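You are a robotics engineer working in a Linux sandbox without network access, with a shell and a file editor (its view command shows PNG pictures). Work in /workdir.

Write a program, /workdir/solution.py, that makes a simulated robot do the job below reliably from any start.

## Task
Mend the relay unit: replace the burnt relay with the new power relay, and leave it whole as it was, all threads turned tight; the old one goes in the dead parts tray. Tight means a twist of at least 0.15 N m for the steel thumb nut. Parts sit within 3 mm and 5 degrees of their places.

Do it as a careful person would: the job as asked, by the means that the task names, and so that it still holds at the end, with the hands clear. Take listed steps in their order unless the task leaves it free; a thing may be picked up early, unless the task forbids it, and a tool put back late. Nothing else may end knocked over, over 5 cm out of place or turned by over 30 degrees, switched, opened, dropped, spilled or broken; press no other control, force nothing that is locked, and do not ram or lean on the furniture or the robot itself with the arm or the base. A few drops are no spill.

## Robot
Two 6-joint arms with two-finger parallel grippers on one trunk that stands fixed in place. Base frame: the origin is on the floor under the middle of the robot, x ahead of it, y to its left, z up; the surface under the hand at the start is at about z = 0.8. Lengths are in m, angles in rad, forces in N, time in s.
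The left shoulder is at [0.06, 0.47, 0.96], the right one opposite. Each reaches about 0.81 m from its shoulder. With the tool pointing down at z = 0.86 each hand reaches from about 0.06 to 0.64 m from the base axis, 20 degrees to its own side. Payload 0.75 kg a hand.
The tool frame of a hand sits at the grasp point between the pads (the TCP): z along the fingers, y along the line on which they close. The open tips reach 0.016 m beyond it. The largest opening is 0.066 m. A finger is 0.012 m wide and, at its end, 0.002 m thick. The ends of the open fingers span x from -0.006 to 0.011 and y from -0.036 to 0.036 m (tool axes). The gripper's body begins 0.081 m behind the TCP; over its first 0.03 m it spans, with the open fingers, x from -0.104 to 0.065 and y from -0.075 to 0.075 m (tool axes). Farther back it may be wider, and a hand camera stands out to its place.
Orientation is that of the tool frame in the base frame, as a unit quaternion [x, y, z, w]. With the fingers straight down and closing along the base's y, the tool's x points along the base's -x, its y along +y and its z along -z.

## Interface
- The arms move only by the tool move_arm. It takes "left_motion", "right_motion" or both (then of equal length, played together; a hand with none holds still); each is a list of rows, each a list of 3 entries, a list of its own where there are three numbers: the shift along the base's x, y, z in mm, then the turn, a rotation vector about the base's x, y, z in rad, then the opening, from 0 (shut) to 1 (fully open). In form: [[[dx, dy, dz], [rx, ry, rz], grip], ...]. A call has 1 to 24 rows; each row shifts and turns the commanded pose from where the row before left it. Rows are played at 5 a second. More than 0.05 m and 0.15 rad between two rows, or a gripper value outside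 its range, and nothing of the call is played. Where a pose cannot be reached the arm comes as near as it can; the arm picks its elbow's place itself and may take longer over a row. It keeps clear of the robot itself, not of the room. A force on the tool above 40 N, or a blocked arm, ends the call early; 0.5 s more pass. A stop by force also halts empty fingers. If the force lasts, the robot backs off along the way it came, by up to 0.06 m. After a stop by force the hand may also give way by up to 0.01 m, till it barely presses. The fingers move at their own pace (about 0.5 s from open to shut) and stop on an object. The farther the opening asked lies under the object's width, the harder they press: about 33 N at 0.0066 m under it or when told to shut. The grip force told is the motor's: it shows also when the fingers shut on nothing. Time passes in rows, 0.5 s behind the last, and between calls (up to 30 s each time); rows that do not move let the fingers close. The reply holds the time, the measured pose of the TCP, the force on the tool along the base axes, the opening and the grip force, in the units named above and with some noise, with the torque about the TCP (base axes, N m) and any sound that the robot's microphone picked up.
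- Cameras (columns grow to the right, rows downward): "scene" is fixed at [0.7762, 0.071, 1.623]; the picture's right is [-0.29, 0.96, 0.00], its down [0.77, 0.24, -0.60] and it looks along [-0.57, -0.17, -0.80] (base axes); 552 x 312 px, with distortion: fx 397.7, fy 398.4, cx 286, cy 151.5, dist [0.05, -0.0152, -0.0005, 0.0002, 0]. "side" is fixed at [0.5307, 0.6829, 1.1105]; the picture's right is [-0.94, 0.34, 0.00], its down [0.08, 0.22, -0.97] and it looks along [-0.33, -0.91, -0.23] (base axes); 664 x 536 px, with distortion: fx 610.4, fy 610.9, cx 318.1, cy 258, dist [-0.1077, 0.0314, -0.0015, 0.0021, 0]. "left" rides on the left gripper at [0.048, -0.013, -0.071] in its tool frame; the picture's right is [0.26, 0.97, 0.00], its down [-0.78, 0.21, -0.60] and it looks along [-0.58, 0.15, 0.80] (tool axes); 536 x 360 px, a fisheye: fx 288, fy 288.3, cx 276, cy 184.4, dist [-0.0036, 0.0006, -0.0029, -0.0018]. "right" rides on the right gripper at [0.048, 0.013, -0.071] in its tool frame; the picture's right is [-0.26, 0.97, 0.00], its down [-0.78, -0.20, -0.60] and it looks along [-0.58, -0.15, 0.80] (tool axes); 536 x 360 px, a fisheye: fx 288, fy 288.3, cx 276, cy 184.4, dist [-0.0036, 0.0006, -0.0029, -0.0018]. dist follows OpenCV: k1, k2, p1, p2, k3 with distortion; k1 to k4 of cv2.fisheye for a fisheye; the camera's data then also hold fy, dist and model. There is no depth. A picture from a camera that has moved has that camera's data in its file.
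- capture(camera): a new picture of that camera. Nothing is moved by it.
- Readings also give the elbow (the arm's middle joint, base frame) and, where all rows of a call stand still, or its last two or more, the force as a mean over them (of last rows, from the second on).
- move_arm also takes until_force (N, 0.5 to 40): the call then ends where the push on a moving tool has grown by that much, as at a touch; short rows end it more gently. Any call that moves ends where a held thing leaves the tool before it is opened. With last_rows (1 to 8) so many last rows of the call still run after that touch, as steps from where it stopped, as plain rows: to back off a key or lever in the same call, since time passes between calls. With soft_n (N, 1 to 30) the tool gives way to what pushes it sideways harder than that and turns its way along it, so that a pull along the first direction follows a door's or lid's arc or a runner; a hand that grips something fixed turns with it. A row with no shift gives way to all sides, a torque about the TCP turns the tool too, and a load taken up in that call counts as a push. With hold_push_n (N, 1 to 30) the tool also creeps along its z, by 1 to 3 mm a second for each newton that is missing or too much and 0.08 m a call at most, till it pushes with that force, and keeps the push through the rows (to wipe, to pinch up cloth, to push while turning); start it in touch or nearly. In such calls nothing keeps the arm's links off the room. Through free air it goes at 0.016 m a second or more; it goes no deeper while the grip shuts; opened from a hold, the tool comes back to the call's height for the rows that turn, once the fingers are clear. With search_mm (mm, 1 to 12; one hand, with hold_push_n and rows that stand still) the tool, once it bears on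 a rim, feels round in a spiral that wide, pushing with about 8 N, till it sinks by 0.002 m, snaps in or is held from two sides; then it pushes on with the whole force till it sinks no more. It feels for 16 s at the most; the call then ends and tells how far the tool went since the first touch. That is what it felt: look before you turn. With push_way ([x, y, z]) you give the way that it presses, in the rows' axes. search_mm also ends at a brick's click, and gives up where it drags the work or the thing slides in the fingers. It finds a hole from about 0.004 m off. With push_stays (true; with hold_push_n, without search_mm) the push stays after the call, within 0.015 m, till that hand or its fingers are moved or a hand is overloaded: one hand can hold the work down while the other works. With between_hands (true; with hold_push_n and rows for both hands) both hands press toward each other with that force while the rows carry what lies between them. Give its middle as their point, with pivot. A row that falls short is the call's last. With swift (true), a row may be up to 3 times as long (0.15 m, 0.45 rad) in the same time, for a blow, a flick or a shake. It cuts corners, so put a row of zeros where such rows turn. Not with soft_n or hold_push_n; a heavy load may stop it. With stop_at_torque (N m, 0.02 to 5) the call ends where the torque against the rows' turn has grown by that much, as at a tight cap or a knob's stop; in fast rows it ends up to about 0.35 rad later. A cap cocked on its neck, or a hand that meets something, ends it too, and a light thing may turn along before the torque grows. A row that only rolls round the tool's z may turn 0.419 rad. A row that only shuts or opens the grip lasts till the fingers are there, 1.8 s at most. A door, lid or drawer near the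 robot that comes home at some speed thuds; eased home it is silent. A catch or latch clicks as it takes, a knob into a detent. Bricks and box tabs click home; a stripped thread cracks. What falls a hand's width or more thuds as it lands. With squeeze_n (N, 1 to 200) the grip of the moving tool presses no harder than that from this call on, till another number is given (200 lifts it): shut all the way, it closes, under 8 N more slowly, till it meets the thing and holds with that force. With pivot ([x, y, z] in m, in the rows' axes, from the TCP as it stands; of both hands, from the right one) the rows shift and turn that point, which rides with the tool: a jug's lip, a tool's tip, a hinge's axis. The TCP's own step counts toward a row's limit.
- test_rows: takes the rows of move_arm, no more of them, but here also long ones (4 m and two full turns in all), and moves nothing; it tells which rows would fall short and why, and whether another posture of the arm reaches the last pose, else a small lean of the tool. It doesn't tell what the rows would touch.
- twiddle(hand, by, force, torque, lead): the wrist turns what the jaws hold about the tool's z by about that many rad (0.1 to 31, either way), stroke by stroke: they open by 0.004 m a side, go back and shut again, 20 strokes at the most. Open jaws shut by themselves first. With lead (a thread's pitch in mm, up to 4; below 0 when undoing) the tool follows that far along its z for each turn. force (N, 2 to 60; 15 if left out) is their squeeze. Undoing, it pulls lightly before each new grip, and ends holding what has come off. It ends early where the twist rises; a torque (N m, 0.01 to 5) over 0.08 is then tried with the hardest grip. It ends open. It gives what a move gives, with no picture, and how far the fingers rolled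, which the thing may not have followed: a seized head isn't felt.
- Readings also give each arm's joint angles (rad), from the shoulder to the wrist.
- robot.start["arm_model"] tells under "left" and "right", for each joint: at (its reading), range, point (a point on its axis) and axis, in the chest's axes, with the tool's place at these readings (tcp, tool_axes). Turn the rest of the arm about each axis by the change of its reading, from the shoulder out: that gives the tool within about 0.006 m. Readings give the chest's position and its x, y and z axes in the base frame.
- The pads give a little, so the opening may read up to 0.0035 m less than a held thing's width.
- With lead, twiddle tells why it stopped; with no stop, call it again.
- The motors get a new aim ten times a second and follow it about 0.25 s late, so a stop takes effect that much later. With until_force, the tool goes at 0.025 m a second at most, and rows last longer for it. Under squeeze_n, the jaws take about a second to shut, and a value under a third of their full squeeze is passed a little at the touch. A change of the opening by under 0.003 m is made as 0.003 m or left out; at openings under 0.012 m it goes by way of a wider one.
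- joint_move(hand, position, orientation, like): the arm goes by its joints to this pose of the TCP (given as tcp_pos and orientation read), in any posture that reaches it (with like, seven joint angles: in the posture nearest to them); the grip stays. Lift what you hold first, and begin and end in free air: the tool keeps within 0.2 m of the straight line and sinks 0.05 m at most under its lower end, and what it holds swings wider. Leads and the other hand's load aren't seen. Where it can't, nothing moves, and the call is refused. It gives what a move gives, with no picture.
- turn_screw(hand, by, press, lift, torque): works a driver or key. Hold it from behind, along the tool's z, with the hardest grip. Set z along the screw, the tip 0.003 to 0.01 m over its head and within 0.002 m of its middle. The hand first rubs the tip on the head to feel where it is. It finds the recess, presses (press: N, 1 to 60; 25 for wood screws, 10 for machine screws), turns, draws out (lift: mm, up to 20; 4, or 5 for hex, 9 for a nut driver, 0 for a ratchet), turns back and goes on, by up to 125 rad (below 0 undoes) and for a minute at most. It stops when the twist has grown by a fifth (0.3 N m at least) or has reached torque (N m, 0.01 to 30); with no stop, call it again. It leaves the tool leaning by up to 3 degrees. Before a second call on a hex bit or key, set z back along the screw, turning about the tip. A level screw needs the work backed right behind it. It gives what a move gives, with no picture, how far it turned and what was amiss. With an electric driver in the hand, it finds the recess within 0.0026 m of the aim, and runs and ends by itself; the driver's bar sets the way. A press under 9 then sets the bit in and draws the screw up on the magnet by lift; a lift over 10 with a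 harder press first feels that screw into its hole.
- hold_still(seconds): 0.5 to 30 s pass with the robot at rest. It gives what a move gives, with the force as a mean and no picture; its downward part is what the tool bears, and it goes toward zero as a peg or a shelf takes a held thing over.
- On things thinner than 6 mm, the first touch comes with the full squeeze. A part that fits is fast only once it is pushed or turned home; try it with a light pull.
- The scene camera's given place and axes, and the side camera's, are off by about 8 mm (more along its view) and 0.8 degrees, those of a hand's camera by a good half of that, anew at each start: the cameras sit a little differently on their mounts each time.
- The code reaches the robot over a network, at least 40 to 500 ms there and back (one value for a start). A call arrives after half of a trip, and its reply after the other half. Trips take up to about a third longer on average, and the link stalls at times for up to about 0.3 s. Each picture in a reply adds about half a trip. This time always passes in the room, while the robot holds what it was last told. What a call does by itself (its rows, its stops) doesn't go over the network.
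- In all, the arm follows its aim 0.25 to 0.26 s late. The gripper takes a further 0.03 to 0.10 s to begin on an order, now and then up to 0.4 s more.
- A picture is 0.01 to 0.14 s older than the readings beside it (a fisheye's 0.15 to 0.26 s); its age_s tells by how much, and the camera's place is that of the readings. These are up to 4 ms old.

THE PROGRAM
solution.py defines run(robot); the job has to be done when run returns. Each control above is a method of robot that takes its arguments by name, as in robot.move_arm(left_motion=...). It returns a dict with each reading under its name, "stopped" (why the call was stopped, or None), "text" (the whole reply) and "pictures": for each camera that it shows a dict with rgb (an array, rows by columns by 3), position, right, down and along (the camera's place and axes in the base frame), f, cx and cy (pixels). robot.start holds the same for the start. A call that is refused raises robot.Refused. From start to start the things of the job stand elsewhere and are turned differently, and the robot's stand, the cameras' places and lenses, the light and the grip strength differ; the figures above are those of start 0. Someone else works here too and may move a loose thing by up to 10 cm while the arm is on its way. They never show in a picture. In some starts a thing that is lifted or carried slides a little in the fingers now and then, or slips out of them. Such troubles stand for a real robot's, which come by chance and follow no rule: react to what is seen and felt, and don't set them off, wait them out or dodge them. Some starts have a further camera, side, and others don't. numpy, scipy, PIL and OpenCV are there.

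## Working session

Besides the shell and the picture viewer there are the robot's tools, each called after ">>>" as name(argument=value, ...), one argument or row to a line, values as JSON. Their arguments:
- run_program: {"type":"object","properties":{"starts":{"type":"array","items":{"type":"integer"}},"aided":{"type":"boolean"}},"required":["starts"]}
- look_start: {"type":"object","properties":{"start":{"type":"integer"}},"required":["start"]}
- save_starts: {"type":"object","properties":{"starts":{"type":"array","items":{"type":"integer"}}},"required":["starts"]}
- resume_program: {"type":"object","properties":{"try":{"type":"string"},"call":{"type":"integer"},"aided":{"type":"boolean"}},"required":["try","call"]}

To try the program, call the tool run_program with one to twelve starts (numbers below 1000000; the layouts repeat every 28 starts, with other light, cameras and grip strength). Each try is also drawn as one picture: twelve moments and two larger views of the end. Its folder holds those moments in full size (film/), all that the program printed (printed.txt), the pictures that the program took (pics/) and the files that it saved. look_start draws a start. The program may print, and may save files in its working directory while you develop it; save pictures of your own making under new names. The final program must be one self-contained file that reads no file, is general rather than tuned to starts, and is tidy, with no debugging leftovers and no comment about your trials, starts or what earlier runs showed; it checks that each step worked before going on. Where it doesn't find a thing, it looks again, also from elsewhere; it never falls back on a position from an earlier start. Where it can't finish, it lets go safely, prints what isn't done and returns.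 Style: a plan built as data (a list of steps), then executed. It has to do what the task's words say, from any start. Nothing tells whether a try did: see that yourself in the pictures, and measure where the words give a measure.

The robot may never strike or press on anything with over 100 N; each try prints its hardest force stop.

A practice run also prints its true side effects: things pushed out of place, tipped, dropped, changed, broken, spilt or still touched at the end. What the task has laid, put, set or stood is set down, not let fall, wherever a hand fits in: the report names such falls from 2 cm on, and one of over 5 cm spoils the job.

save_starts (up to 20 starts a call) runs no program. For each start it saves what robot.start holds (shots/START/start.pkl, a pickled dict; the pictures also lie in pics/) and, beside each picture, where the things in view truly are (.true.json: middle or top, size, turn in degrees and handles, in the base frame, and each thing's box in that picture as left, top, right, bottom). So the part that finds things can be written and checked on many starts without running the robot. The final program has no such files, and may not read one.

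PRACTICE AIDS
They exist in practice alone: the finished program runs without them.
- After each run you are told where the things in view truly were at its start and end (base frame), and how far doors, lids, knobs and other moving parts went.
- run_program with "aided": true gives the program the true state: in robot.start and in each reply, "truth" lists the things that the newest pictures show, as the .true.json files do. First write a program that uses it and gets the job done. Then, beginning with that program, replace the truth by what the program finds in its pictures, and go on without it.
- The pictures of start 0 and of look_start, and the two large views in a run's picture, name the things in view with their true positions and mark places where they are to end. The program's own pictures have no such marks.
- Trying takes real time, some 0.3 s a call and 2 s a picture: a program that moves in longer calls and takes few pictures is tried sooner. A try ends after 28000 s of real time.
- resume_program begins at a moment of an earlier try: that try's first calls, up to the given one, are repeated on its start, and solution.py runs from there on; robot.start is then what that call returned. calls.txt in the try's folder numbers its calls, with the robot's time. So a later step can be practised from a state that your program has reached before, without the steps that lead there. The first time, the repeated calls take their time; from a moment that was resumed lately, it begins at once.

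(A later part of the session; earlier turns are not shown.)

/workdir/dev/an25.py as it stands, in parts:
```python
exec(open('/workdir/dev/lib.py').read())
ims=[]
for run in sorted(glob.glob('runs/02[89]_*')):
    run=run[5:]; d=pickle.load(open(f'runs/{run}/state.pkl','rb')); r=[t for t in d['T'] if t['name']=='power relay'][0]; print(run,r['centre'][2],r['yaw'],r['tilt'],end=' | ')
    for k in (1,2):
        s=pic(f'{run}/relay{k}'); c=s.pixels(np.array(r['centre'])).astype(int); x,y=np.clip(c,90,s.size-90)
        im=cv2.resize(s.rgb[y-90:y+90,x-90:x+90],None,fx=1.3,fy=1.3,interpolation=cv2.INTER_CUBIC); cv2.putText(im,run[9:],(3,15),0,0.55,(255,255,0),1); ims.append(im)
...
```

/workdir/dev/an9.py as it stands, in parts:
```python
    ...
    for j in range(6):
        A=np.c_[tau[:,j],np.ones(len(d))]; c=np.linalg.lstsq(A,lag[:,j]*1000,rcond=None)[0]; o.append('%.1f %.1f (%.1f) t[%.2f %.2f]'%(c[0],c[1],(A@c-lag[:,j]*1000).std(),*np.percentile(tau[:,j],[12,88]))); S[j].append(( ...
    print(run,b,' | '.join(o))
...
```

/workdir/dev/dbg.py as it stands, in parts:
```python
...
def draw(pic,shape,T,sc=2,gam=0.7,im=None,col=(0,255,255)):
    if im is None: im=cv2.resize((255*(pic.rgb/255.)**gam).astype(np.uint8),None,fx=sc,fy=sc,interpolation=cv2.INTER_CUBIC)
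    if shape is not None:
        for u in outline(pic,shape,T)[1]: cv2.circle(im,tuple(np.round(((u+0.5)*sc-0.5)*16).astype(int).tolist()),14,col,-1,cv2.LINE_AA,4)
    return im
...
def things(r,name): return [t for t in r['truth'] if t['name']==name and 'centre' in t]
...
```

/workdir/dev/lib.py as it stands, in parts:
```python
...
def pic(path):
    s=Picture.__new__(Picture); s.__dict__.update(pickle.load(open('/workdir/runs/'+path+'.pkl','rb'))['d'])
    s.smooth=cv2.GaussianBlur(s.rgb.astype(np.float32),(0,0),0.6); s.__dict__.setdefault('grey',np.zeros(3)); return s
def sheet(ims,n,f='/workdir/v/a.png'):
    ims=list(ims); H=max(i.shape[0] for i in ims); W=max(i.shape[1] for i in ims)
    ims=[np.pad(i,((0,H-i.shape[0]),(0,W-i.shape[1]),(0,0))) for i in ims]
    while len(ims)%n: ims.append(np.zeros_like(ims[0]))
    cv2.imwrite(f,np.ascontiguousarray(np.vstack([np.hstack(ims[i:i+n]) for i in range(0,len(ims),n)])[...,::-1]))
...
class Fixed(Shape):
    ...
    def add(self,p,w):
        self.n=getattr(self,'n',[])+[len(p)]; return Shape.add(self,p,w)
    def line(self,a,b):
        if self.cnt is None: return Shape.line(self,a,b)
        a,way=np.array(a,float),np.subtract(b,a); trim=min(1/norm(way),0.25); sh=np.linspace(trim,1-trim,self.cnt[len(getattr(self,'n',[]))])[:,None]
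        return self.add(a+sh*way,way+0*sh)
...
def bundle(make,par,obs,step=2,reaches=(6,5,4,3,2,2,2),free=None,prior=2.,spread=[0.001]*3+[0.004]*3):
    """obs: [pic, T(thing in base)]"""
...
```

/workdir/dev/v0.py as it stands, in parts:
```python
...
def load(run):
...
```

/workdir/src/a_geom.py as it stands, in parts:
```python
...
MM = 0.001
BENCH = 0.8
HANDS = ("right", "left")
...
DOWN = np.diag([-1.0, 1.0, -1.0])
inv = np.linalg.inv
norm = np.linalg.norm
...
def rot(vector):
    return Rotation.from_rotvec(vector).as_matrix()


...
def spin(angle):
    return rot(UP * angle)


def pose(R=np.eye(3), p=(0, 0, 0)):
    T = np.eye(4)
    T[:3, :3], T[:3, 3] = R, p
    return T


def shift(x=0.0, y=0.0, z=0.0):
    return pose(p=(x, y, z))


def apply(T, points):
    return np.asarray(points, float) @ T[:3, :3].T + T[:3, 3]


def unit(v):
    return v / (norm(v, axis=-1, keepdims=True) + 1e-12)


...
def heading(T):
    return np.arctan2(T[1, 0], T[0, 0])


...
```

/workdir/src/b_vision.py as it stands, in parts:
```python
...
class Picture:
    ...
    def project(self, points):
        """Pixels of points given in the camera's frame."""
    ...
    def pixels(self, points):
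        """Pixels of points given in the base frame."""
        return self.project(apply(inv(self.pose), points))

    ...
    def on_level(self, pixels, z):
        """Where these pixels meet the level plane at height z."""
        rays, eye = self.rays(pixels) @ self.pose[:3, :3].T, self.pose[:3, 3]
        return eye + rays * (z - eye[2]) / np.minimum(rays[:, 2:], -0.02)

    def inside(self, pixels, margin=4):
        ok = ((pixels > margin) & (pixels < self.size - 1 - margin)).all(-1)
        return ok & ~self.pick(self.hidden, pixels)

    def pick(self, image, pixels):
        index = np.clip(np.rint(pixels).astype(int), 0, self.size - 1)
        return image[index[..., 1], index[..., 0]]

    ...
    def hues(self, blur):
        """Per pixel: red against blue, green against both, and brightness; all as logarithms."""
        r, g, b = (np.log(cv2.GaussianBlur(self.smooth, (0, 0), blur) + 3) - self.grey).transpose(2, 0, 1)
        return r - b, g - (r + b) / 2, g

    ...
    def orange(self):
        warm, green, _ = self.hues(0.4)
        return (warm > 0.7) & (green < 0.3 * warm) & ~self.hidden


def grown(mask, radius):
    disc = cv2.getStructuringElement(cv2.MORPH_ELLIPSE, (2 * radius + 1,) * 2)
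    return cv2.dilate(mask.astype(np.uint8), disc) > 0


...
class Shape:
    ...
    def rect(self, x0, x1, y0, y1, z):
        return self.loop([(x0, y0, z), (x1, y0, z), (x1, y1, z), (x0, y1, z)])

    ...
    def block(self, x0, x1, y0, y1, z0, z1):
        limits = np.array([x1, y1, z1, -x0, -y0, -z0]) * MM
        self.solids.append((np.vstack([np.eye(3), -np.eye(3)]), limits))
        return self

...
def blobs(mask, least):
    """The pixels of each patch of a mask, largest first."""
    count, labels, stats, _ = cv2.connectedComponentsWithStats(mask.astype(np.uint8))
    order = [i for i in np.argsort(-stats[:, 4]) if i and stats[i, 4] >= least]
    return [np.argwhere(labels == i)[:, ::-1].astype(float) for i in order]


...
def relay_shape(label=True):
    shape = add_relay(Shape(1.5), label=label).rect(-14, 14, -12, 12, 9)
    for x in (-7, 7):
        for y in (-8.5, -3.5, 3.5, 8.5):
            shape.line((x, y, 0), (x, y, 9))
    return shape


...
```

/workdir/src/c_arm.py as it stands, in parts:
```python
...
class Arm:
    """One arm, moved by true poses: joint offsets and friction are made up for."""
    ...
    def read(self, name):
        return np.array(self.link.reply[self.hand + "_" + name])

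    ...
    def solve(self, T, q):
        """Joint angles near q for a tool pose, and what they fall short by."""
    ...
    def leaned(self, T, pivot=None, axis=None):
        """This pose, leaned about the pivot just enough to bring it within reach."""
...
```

View /workdir/v/a.png

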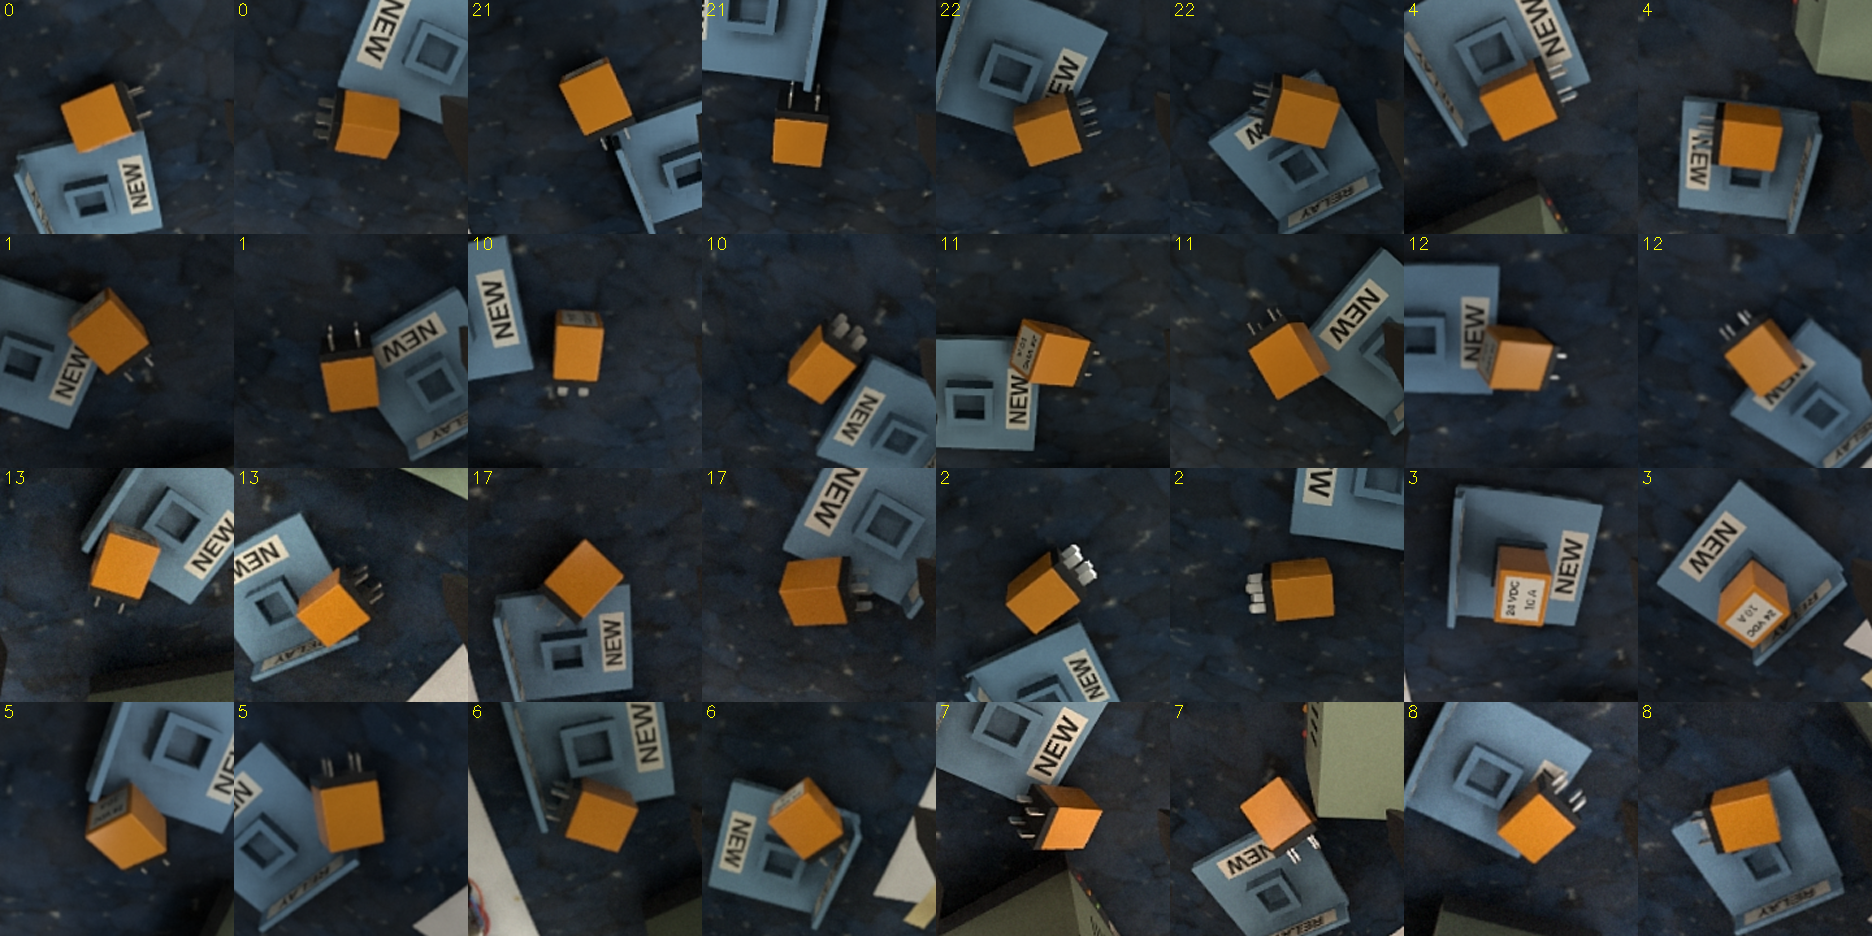

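```bash
cd /workdir; cat > src/b_vision2.py <<'E'


RELAY_MIDDLE = shift(z=0.029)


def relay_skin():
    """Patches of the new relay's surface about its middle: place, normal times area, paint."""
    patches = []
    for low, high, count in (((-14, -12, 13.5), (14, 12, 45), (6, 6, 7)), ((-14, -12, 9), (14, 12, 13.5), (6, 6, 2))):
        cell = np.subtract(high, low) / count
        for index in np.ndindex(*count):
            for axis in range(3):
                for side, last in ((-1, 0), (1, count[axis] - 1)):
                    normal = np.eye(3)[axis] * side
                    point = low + (np.add(index, 0.5) + normal / 2) * cell
                    if index[axis] == last and abs(point[2] - 13.5) > 0.1:
                        label = point[2] > 44.9 and abs(point[0]) < 10 and abs(point[1]) < 9
                        paint = 1 if label else 2 if point[2] < 13.5 else 0
                        patches.append(np.r_[point * MM, normal * cell.prod() / cell[axis], paint])
    patches = np.array(patches)
    return apply(inv(RELAY_MIDDLE), patches[:, :3]), patches[:, 3:6], patches[:, 6].astype(int)


def relay_blob(picture, near, radius):
    """The pixels of the orange patch of a relay's size that lies nearest to a place; or None."""
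    if not picture.inside(picture.pixels(near), -40):
        return None
    found = []
    for blob in blobs(picture.orange(), 25):
        place = picture.on_level(blob.mean(0), near[2])[0]
        area = len(blob) * (norm(place - picture.pose[:3, 3]) / picture.focal[0] / MM) ** 2
        if 300 < area < 2000 and norm(place - near) < radius:
            found.append((norm(place - near), blob))
    return min(found, key=lambda item: item[0])[1] if found else None


def meeting_point(eyes, rays, near):
    """The point nearest to some rays, drawn faintly toward a guess."""
    across = np.eye(3) - rays[:, :, None] * rays[:, None]
    pull = 0.002 * np.eye(3)
    return np.linalg.solve(across.sum(0) + pull, np.einsum("nij,nj->i", across, eyes) + pull @ near)


def paint_maps(picture, blob):
    """How well each pixel suits the relay's orange case, its label and its black foot."""
    warm, _, light = picture.hues(0.4)
    hull = cv2.fillConvexPoly(np.zeros(warm.shape, np.uint8), cv2.convexHull(blob.astype(np.int32)), 1)
    lead = picture.smooth[..., 0] - picture.smooth[..., 2] * np.exp(picture.grey[0] - picture.grey[2])
    orange = picture.orange() & grown(hull, 2) & (lead > 0.45 * cv2.dilate(lead, np.ones((3, 3))))
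    dark = light < np.median(picture.pick(light, blob)) - 0.8
    label = np.where(orange | dark | ~grown(hull, 1), -1, 2)
    foot = np.where(orange, -1, np.where(dark, np.clip(3 * warm + 1.2, 0, 0.8), -0.4))
    maps = np.dstack([orange * 2 - 1, label, foot]) * ~picture.hidden[..., None]
    return cv2.GaussianBlur(maps.astype(np.float32), (0, 0), 1.2)


def match_relay(views, near):
    """The new relay's pose, however it lies, from (picture, orange blob) pairs."""
    points, normals, paint = relay_skin()
    maps = [paint_maps(picture, blob) for picture, blob in views]
    eyes = np.array([picture.pose[:3, 3] for picture, _ in views])

    def locate(pixels):
        rays = [picture.pose[:3, :3] @ picture.rays(p)[0] for (picture, _), p in zip(views, pixels)]
        return meeting_point(eyes, np.array(rays), near)

    def merit(turns, place):
        total, middles = 0, []
        for (picture, blob), suits, eye in zip(views, maps, eyes):
            lens = (picture.pixels(place + np.eye(3) * MM) - picture.pixels(place)) / MM
            sight = turns.transpose(0, 2, 1) @ (eye - place)
            area = np.maximum(sight @ normals.T - (points * normals).sum(1), 0) / norm(eye - place)
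            spread = points @ turns.transpose(0, 2, 1) @ lens / (1 - sight @ points.T / (sight[0] @ sight[0]))[..., None]
            orange = area * (paint == 0)
            middles.append(blob.mean(0) - np.einsum("np,npk->nk", orange, spread) / orange.sum(1)[:, None])
            index = np.clip(np.rint(spread + middles[-1][:, None]).astype(int), 0, picture.size - 1)
            total = total + (area * suits[index[..., 1], index[..., 0], paint]).sum(1) / 1000
        return total / len(views), np.array(middles)

    place, chance = locate([blob.mean(0) for _, blob in views]), np.random.default_rng(0)
    turns = Rotation.random(6000, random_state=0).as_matrix()
    place = locate(np.median(merit(turns[:200], place)[1], 1))
    turns = turns[np.argsort(-merit(turns, place)[0])[:40]]
    for stride in (0.14, 0.1, 0.07, 0.05, 0.03, 0.02):
        tries = rot(chance.normal(0, stride, (30, 3)) * (np.arange(30) > 0)[:, None]) @ turns[:, None]
        merits, middles = merit(tries.reshape(-1, 3, 3), place)
        turns = tries[np.arange(len(turns)), merits.reshape(-1, 30).argmax(1)]
        best = merits.argmax()
        place = locate(middles[:, best])
    rivals = np.abs(tries.reshape(-1, 3, 3)[:, :, 2] @ tries.reshape(-1, 3, 3)[best, :, 2] - 1) > 0.3
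    return pose(tries.reshape(-1, 3, 3)[best], place) @ inv(RELAY_MIDDLE), merits[best], merits[rivals].max(initial=0)
E
cat > dev/an26.py <<'E'
exec(open('/workdir/dev/lib.py').read())
import time
ims=[]; sh=relay_shape()
for run in sorted(glob.glob('runs/02[89]_*')):
    run=run[5:]; d=pickle.load(open(f'runs/{run}/state.pkl','rb')); r=[t for t in d['T'] if t['name']=='power relay'][0]; c=np.array(r['centre'])
    S=[pic(f'{run}/relay{k}') for k in range(3)]; near=np.r_[c[:2],0.82]; V=[(s,relay_blob(s,near,0.06)) for s in S]; V=[v for v in V if v[1] is not None]; t=time.time()
    T,m,m2=match_relay(V,near)
    print(run,len(V),'%.2f %.2f'%(m,m2),(apply(T,[0,0,0.0225])-c)*1000,'tilt %.0f/%.0f'%(np.degrees(np.arccos(T[2,2])),r['tilt']),'yaw %.0f %.0f/%.0f'%(np.degrees(heading(T)),np.degrees(np.arctan2(T[1,1],T[0,1])),r['yaw']),'%.1fs'%(time.time()-t))
    for s in S[1:]:
        x,y=np.clip(s.pixels(c).astype(int),58,s.size-58)
        im=draw(s,sh,inv(s.pose)@T,2)[2*y-116:2*y+116,2*x-116:2*x+116].copy(); cv2.putText(im,run[9:],(3,15),0,0.55,(255,255,0),1); ims.append(im)
sheet(ims,8)
E
python3 dev/an26.py
```

```text
028_start0 3 1.01 0.00 [ 4.06 -4.14 -2.46] tilt 88/90 yaw -80 95/99 0.5s
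028_start21 3 0.73 0.68 [-7.22 -5.89  0.79] tilt 101/99 yaw 5 -44/18 0.4s
028_start22 3 -0.15 0.00 [-39.6   -1.65 171.87] tilt 133/90 yaw -66 -164/98 0.4s
028_start4 3 0.72 0.63 [ -9.17 -13.46   3.36] tilt 102/90 yaw 106 31/107 0.4s
029_start1 3 0.66 0.60 [ 3.38 -5.72 -1.54] tilt 93/90 yaw 68 15/36 0.4s
029_start10 3 0.91 0.00 [5.64 2.7  1.48] tilt 90/90 yaw 0 170/178 0.4s
029_start11 3 0.81 0.00 [-4.74 -0.44  2.39] tilt 66/62 yaw -104 3/75 0.4s
029_start12 3 -0.16 0.00 [-39.69 -10.52 176.8 ] tilt 136/70 yaw -63 -165/72 0.4s
029_start13 3 0.79 0.00 [ 1.19 -7.68  4.48] tilt 106/90 yaw -122 161/-18 0.4s
029_start17 3 0.99 0.91 [ 6.86 -0.86 -1.29] tilt 101/103 yaw 133 96/-45 0.4s
029_start2 3 -0.20 0.00 [-37.6   -2.63 183.59] tilt 120/90 yaw -72 -169/-66 0.4s
029_start3 3 -0.30 0.00 [-58.84   0.21 191.49] tilt 93/0 yaw -144 -151/-98 0.4s
029_start5 3 0.91 0.81 [-11.16   7.99   0.89] tilt 82/79 yaw 50 114/48 0.4s
029_start6 3 0.82 0.00 [-0.24 -4.68  2.24] tilt 94/90 yaw -124 -138/-124 0.4s
029_start7 3 0.66 0.00 [-0.17 -1.01 -0.93] tilt 118/117 yaw -100 169/-100 0.4s
029_start8 3 0.81 0.00 [-12.62  -5.73   3.28] tilt 91/90 yaw -39 -43/139 0.4s/workdir/src/b_vision2.py:75: RuntimeWarning: invalid value encountered in divide
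  middles.append(blob.mean(0) - np.einsum("np,npk->nk", orange, spread) / orange.sum(1)[:, None])
/workdir/src/b_vision2.py:76: RuntimeWarning: invalid value encountered in cast
  index = np.clip(np.rint(spread + middles[-1][:, None]).astype(int), 0, picture.size - 1)
```

View /workdir/v/a.png

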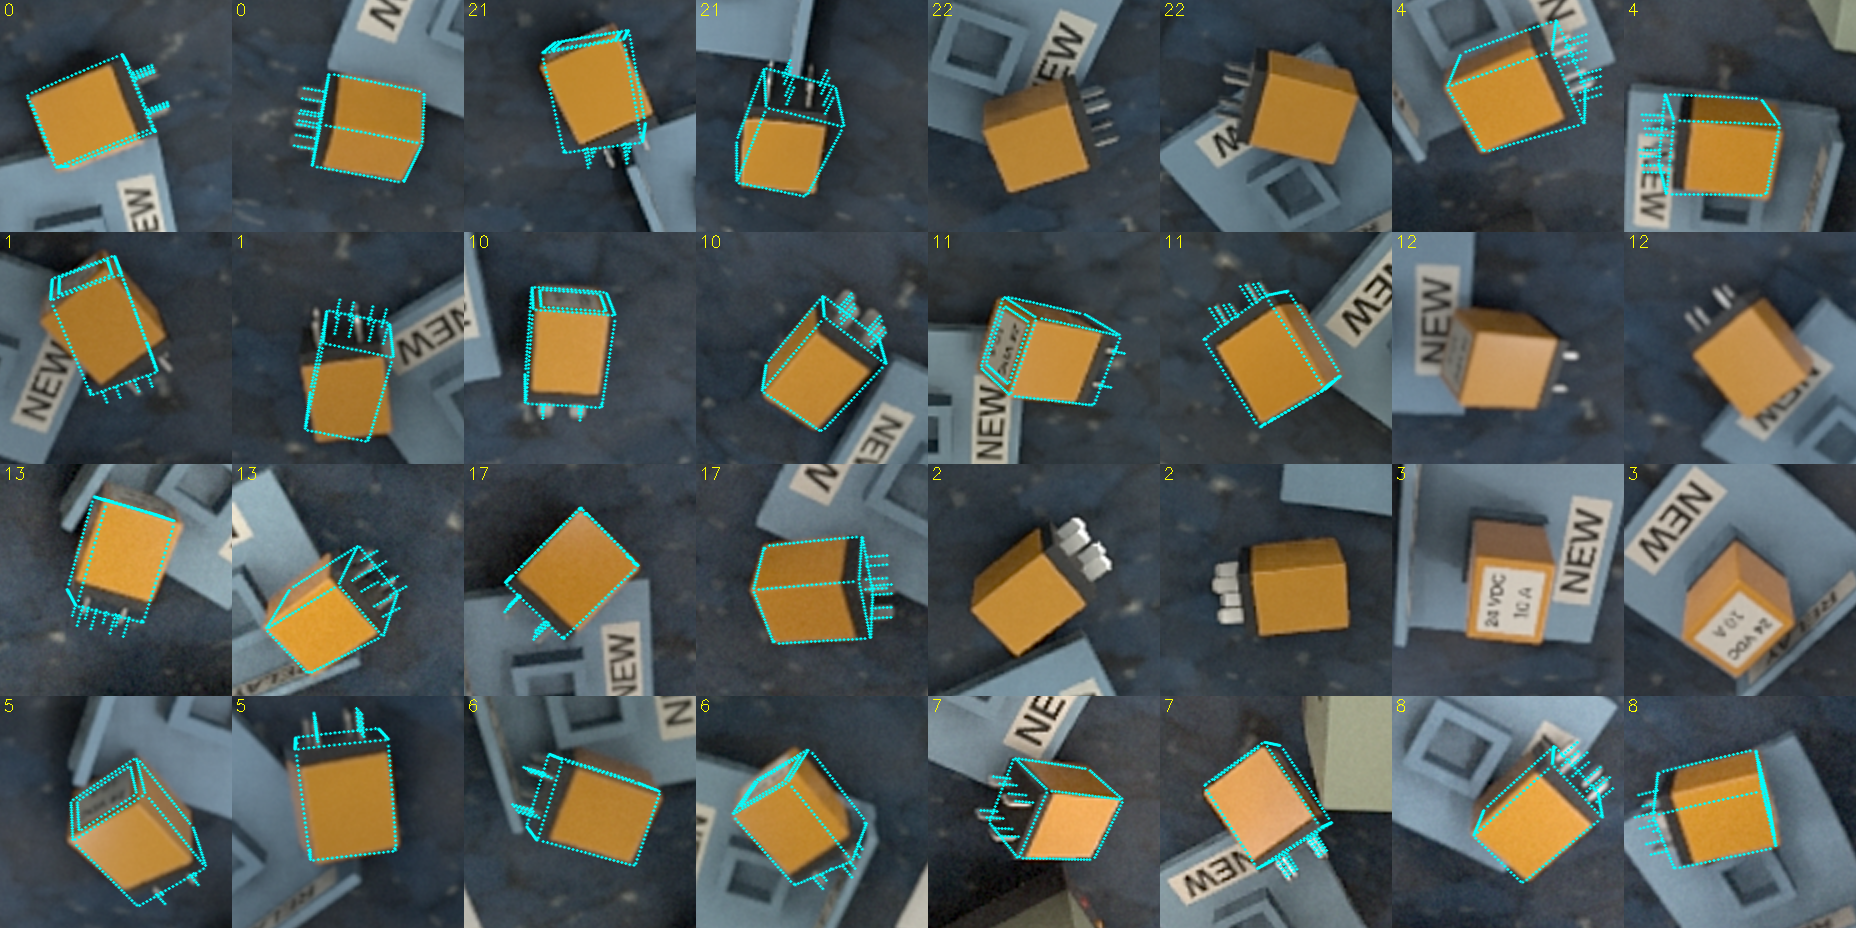

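```bash
cd /workdir; sed -i 's/orange = area \* (paint == 0)/orange = area * (paint == 0) + 1e-6/' src/b_vision2.py; cat > dev/an27.py <<'E'
exec(open('/workdir/dev/lib.py').read())
ims=[]
for run,k in (('028_start21',1),('028_start21',2),('029_start1',1),('029_start1',2),('029_start13',1),('029_start13',2),('029_start6',1),('029_start8',2),('028_start4',2),('029_start5',1)):
    d=pickle.load(open(f'runs/{run}/state.pkl','rb')); r=[t for t in d['T'] if t['name']=='power relay'][0]; c=np.array(r['centre'])
    s=pic(f'{run}/relay{k}'); b=relay_blob(s,c,0.06); M=paint_maps(s,b); x,y=np.clip(b.mean(0).astype(int),50,s.size-50)
    w,g,l=s.hues(0.4)
    for im in ((255*(s.rgb/255.)**.6).astype(np.uint8),np.clip(M*[127,64,160]+127,0,255).astype(np.uint8),np.clip(np.dstack([w*100+100]*3),0,255).astype(np.uint8)):
        ims.append(cv2.resize(im[y-50:y+50,x-50:x+50],None,fx=2,fy=2,interpolation=cv2.INTER_NEAREST))
sheet(ims,9)
E
python3 dev/an27.py
```

```text
(no output)
```

View /workdir/v/a.png

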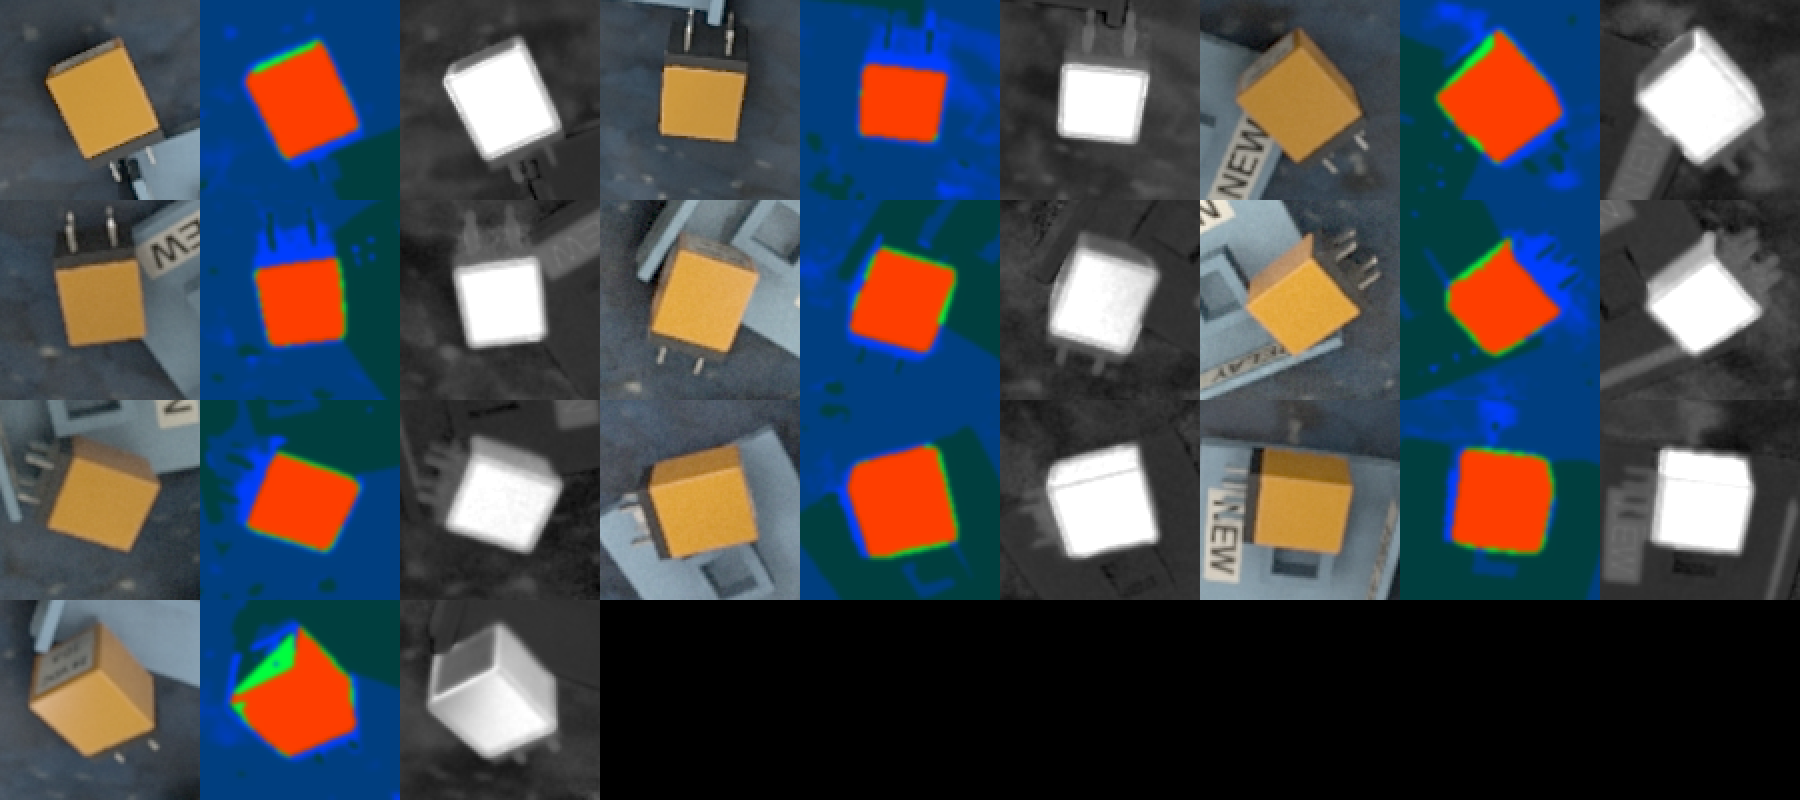

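```bash
cd /workdir; cat > dev/an28.py <<'E'
exec(open('/workdir/dev/lib.py').read())
p,n,c=relay_skin(); print(p.shape,[np.abs(n[c==k]).sum(0) for k in range(3)],p.min(0),p.max(0))
for run in ('028_start21','029_start1','029_start8','029_start10','029_start2'):
    d=pickle.load(open(f'runs/{run}/state.pkl','rb')); r=[t for t in d['T'] if t['name']=='power relay'][0]; c=np.array(r['centre'])
    for k in range(3):
        s=pic(f'{run}/relay{k}'); b=relay_blob(s,c,0.06); M=paint_maps(s,b); lens=(s.pixels(c+np.eye(3)*MM)-s.pixels(c)); sc=np.prod(np.linalg.svd(lens)[1])
        print(run,k,len(b)/sc,(M[...,0]>0).sum()/sc,np.degrees(np.arccos(unit(s.pose[:3,3]-c)[2])))
E
python3 dev/an28.py
```

```text
(288, 3) [array([1512.  , 1764.  ,  373.33]), array([  0.  ,   0.  , 298.67]), array([216., 252., 672.])] [-0.01 -0.01 -0.02] [0.01 0.01 0.02]
028_start21 0 1158.055017669991 1119.111574597903 22.37376224817845
028_start21 1 1073.465477309558 1040.9846270536636 25.231376583729027
028_start21 2 786.458002396226 757.8979942392682 24.971151017268593
029_start1 0 1118.00707705492 1094.5035191850154 21.867998378636702
029_start1 1 1091.9016290588972 1083.978533337835 25.172276123105757
029_start1 2 816.7262827135735 812.6477494665644 24.82855031667191
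029_start8 0 958.2554681026522 947.1736021450025 22.55254862355253
029_start8 1 898.6252728458737 896.0896484868279 26.10249639841685
029_start8 2 1146.3204938284564 1134.5816820038551 25.062792397772434
029_start10 0 1118.0014375669111 1079.6386431405956 21.777520774770473
029_start10 1 911.9149979828711 893.4155290500444 25.01008273366464
029_start10 2 1011.1847471100336 975.385722838709 24.205998944231368
029_start2 0 817.1718114435147 786.5441598184389 20.813162105450633
029_start2 1 1058.8064439827117 1020.4041377242713 22.50943847009362
029_start2 2 1123.8468166821003 1093.6798639140184 22.696625736668196
```

```bash
cd /workdir; python3 dev/an26.py | cut -c1-100 | head -8; sed -i 's/\[:40\]\]/[:300]]/' src/b_vision2.py;  python3 dev/an26.py | cut -c1-100 | head -8
```

```text
028_start0 3 1.01 0.00 [ 4.06 -4.14 -2.46] tilt 88/90 yaw -80 95/99 0.6s
028_start21 3 0.93 0.00 [-8.79 -6.02 -1.05] tilt 97/99 yaw 15 -94/18 0.5s
028_start22 3 0.98 0.00 [-1.72  6.71 -0.44] tilt 87/90 yaw -81 59/98 0.5s
028_start4 3 0.84 0.00 [ -6.98 -13.15   1.28] tilt 87/90 yaw -105 -72/107 0.4s
029_start1 3 0.94 0.00 [ 1.29 -6.74 -0.68] tilt 89/90 yaw 33 -165/36 0.5s
029_start10 3 0.91 0.00 [5.64 2.7  1.48] tilt 90/90 yaw 0 170/178 0.5s
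029_start11 3 0.81 0.00 [-4.74 -0.44  2.39] tilt 66/62 yaw -104 3/75 0.5s
029_start12 3 0.60 0.53 [-1.36  3.46  3.55] tilt 74/70 yaw 70 -172/72 0.5s
028_start0 3 1.01 0.85 [ 3.95 -4.09 -2.38] tilt 88/90 yaw -80 96/99 2.0s
028_start21 3 0.93 0.78 [-8.79 -6.02 -1.05] tilt 97/99 yaw 15 -94/18 2.0s
028_start22 3 0.98 0.79 [-1.79  6.55 -0.39] tilt 88/90 yaw -80 56/98 2.0s
028_start4 3 0.84 0.70 [ -6.78 -12.83   1.14] tilt 86/90 yaw -122 -73/107 1.9s
029_start1 3 0.94 0.78 [ 1.24 -6.78 -0.6 ] tilt 89/90 yaw -147 8/36 2.0s
029_start10 3 0.91 0.75 [5.63 2.68 1.49] tilt 90/90 yaw -179 -18/178 2.0s
029_start11 3 0.81 0.70 [-4.74 -0.44  2.39] tilt 66/62 yaw -104 3/75 2.0s
029_start12 3 0.60 0.54 [-1.44  3.51  3.52] tilt 75/70 yaw 70 -171/72 2.0s
```

```bash
cd /workdir; python3 - <<'E'
p='src/b_vision.py'; s=open(p).read()
s=s.replace("return (warm > 0.7) & (green < 0.3 * warm) & ~self.hidden","return (warm > 0.42) & (warm / 2 - green > 0.16) & ~self.hidden")
open(p,'w').write(s)
p='src/b_vision2.py'; s=open(p).read()
s=s.replace("[:300]]","[:100]]").replace("0.45 * cv2.dilate(lead","0.35 * cv2.dilate(lead")
open(p,'w').write(s)
E
python3 dev/an26.py | cut -c1-100
cat > dev/an29.py <<'E'
exec(open('/workdir/dev/lib.py').read())
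obs=[]
for run in ('028_start0','028_start21','028_start22','029_start1','029_start10','029_start11','029_start2','029_start3','029_start7','029_start17'):
    d=pickle.load(open(f'runs/{run}/state.pkl','rb')); r=[t for t in d['T'] if t['name']=='power relay'][0]; c=np.array(r['centre'])
    S=[pic(f'{run}/relay{k}') for k in range(3)]; near=np.r_[c[:2],0.82]; V=[(s,relay_blob(s,near,0.06)) for s in S]
    T,m,m2=match_relay(V,near); obs+=[[s,T] for s in S]
def make(m,p):
    a,b=14,12
    m.rect(-a,a,-b,b,45).rect(-a,a,-b,b,p['zb']).rect(-p['fa'],p['fa'],-p['fb'],p['fb'],p['zf']).rect(-p['la'],p['la'],-p['lb'],p['lb'],45.1)
    for x in(-a,a):
        for y in(-b,b): m.line((x,y,p['zb']),(x,y,45))
    m.block(-a,a,-b,b,p['zb'],45).block(-p['fa'],p['fa'],-p['fb'],p['fb'],p['zf'],p['zb'])
bundle(make,dict(zb=14.5,fa=14,fb=12,zf=9,la=11,lb=9),obs,1.5,(3,3,2,2,2,2,2),prior=1.)
E
python3 dev/an29.py
```

```text
028_start0 3 1.03 0.88 [ 4.04 -4.17 -2.2 ] tilt 88/90 yaw 101 -84/99 0.9s
028_start21 3 0.95 0.81 [-10.06  -6.03  -0.34] tilt 99/99 yaw -159 144/18 0.8s
028_start22 3 1.02 0.84 [-1.34  6.46 -0.96] tilt 86/90 yaw -81 13/98 0.8s
028_start4 3 0.90 0.76 [ -6.49 -13.14   0.99] tilt 86/90 yaw -72 70/107 0.8s
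029_start1 3 0.96 0.81 [ 0.32 -7.28  0.11] tilt 89/90 yaw 36 51/36 0.7s
029_start10 3 0.96 0.79 [5.59 2.57 1.18] tilt 90/90 yaw 0 150/178 0.8s
029_start11 3 0.96 0.00 [-3.9  -0.08  1.33] tilt 64/62 yaw 76 -180/75 0.8s
029_start12 3 0.93 0.83 [-2.38  3.45  2.04] tilt 74/70 yaw -108 -6/72 0.8s
029_start13 3 0.92 0.79 [ 0.22 -8.75  2.48] tilt 95/90 yaw 162 83/-18 0.8s
029_start17 3 1.00 0.93 [ 6.36 -0.45  0.91] tilt 103/103 yaw 136 104/-45 0.8s
029_start2 3 0.92 0.82 [ 1.2  -1.83  0.78] tilt 88/90 yaw 118 154/-66 0.8s
029_start3 3 0.92 0.00 [ 1.31 -4.57  1.16] tilt 2/0 yaw -97 -7/-98 0.8s
029_start5 3 1.02 0.85 [-10.77   7.39   1.  ] tilt 79/79 yaw -132 -88/48 0.8s
029_start6 3 0.94 0.77 [-1.04 -4.74  1.21] tilt 90/90 yaw 57 56/-124 0.8s
029_start7 3 0.99 0.00 [ 0.77 -1.32 -0.11] tilt 115/117 yaw 81 -17/-100 0.8s
029_start8 3 0.91 0.72 [-12.05  -5.51   2.28] tilt 89/90 yaw 138 -56/139 0.8s
[0.78 0.79 0.86 0.62 0.7  0.7  0.74 0.81 0.85 0.7  0.63 0.77 0.77 0.63 0.59 0.77 0.84 0.95 0.69 0.67 0.64 0.96 0.9  0.85 0.82 0.9  0.81 0.84 0.95 0.71] zb=14.26(0.02) fa=13.83(0.03) fb=12.13(0.04) zf=9.25(0.03) la=11.13(0.03) lb=9.28(0.03)
```

```bash
cd /workdir; sed -i 's/13\.5/14.2/g' src/b_vision2.py; cat >> src/b_vision2.py <<'E'


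class Bench:
    """A map of where the pictures show bare bench."""

    CELL = 0.005

    def __init__(self):
        self.cells = np.mgrid[0.1:0.7:self.CELL, -0.95:0.95:self.CELL, BENCH:BENCH:1j][..., 0].transpose(1, 2, 0)
        self.votes = np.zeros(self.cells.shape[:2])

    def add(self, picture):
        """The newest picture counts most."""
        warm, green, light = (cv2.medianBlur(hue.astype(np.float32), 5) for hue in picture.hues(1.2))
        blue = (warm < -0.2) & (np.abs(green) < 0.1) & ~picture.hidden
        if blue.mean() < 0.02:
            return
        bare = blue & (light < np.median(light[blue]) + 0.7)
        sight = apply(inv(picture.pose), self.cells)
        pixels = picture.project(sight)
        seen = picture.inside(pixels, 12) & (unit(sight)[..., 2] > 0.55) & (norm(sight, axis=2) < 1.3)
        self.votes = np.where(seen, 0.5 * self.votes + picture.pick(bare, pixels) - 0.45, self.votes)

    def room(self):
        """For each cell, the distance to anything that is not bare bench."""
        bare = cv2.medianBlur((self.votes > 0).astype(np.uint8), 3)
        return cv2.distanceTransform(np.pad(bare, 1), cv2.DIST_L2, 5)[1:-1, 1:-1] * self.CELL
E
cat > dev/an30.py <<'E'
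exec(open('/workdir/dev/lib.py').read())
ims=[]
for run in sorted(glob.glob('runs/02[89]_*')):
    run=run[5:]; B=Bench()
    for n in ('zone0','zone1','left0','left1'): B.add(pic(f'{run}/{n}'))
    r=B.room(); im=np.dstack([np.clip(r*2500,0,255),(B.votes>0)*120,(B.votes==0)*120]).astype(np.uint8)[::-1,::-1]
    im=np.ascontiguousarray(im); cv2.putText(im,run[9:],(3,15),0,0.55,(255,255,0),1)
    for y in (-.47,.47): cv2.circle(im,(int((.95-y)/.005),int((.7-.06)/.005)),int(.57/.005),(90,90,90),1)
    ims.append(np.pad(im,((2,2),(2,2),(0,0)),constant_values=255))
sheet(ims,4)
E
python3 dev/an30.py
```

```text
(no output)
```

View /workdir/v/a.png

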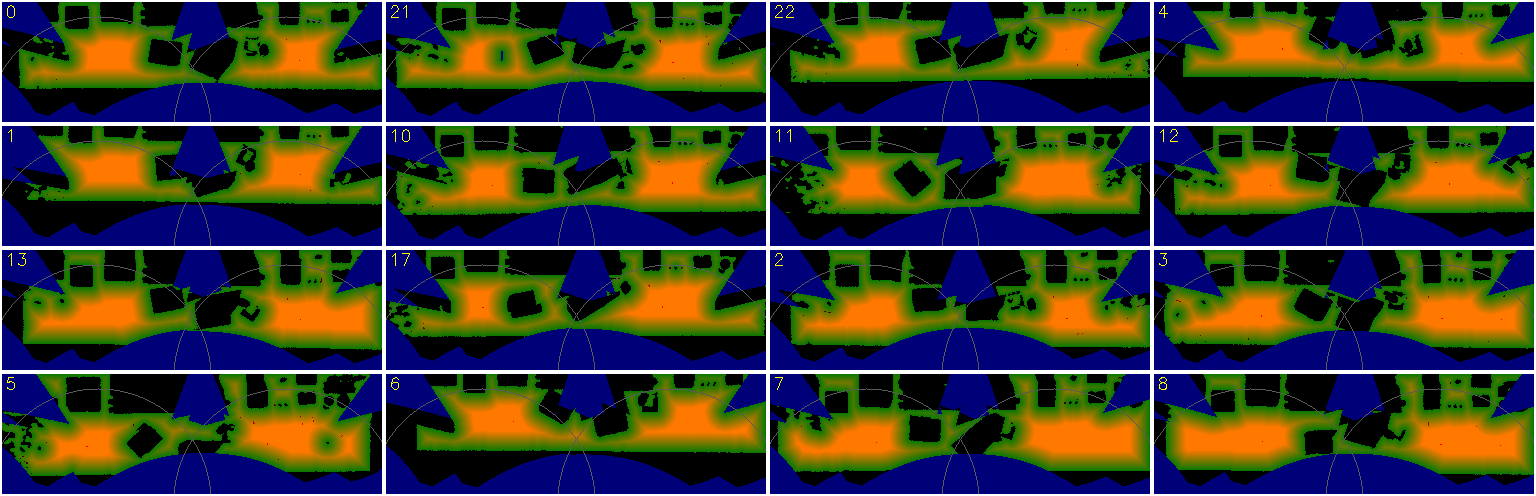

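```bash
cd /workdir; cat > dev/an31.py <<'E'
exec(open('/workdir/dev/lib.py').read())
sys.path.insert(0,'/workdir/dev'); import truth
sheet([(255*(pic(p).rgb/255.)**.8).astype(np.uint8) for p in ('017_start15/in0','017_start15/in2','020_start15/b0')],3)
class L: reply=pickle.load(open('shots/0/start.pkl','rb'))
AA=[Arm(L,h) for h in HANDS]
for st in range(28):
    u=truth.things(st)['relay unit'][0]; U=pose(spin(np.radians(u['yaw'])),u['centre'][:2]+[.8]); out=[]
    for A,p in ((AA[0],(0,0,0.188)),(AA[1],(0,0,0.188)),(AA[0],(0,-0.028,0.13))):
        T=U@pose(spin(np.pi)@DOWN,p)
        try: out.append('%.0f'%np.degrees(np.arccos(min(1,-A.leaned(T,axis=U[:3,1])[2,2]))))
        except Trouble: out.append('X')
    print(st,'/'.join(out),end=' | ')
E
python3 dev/an31.py
```

```text
0 0/42/0 | 1 0/29/0 | 2 0/38/0 | 3 0/18/0 | 4 0/X/0 | 5 0/0/0 | 6 0/X/0 | 7 0/15/0 | 8 0/X/0 | 9 0/X/0 | 10 15/20/0 | 11 8/9/0 | 12 0/25/0 | 13 0/27/0 | 14 0/25/0 | 15 0/29/0 | 16 0/28/0 | 17 19/19/0 | 18 0/30/0 | 19 0/X/0 | 20 0/43/0 | 21 0/46/0 | 22 2/33/0 | 23 0/17/0 | 24 0/25/0 | 25 24/30/0 | 26 0/39/0 | 27 9/15/1 | 
```

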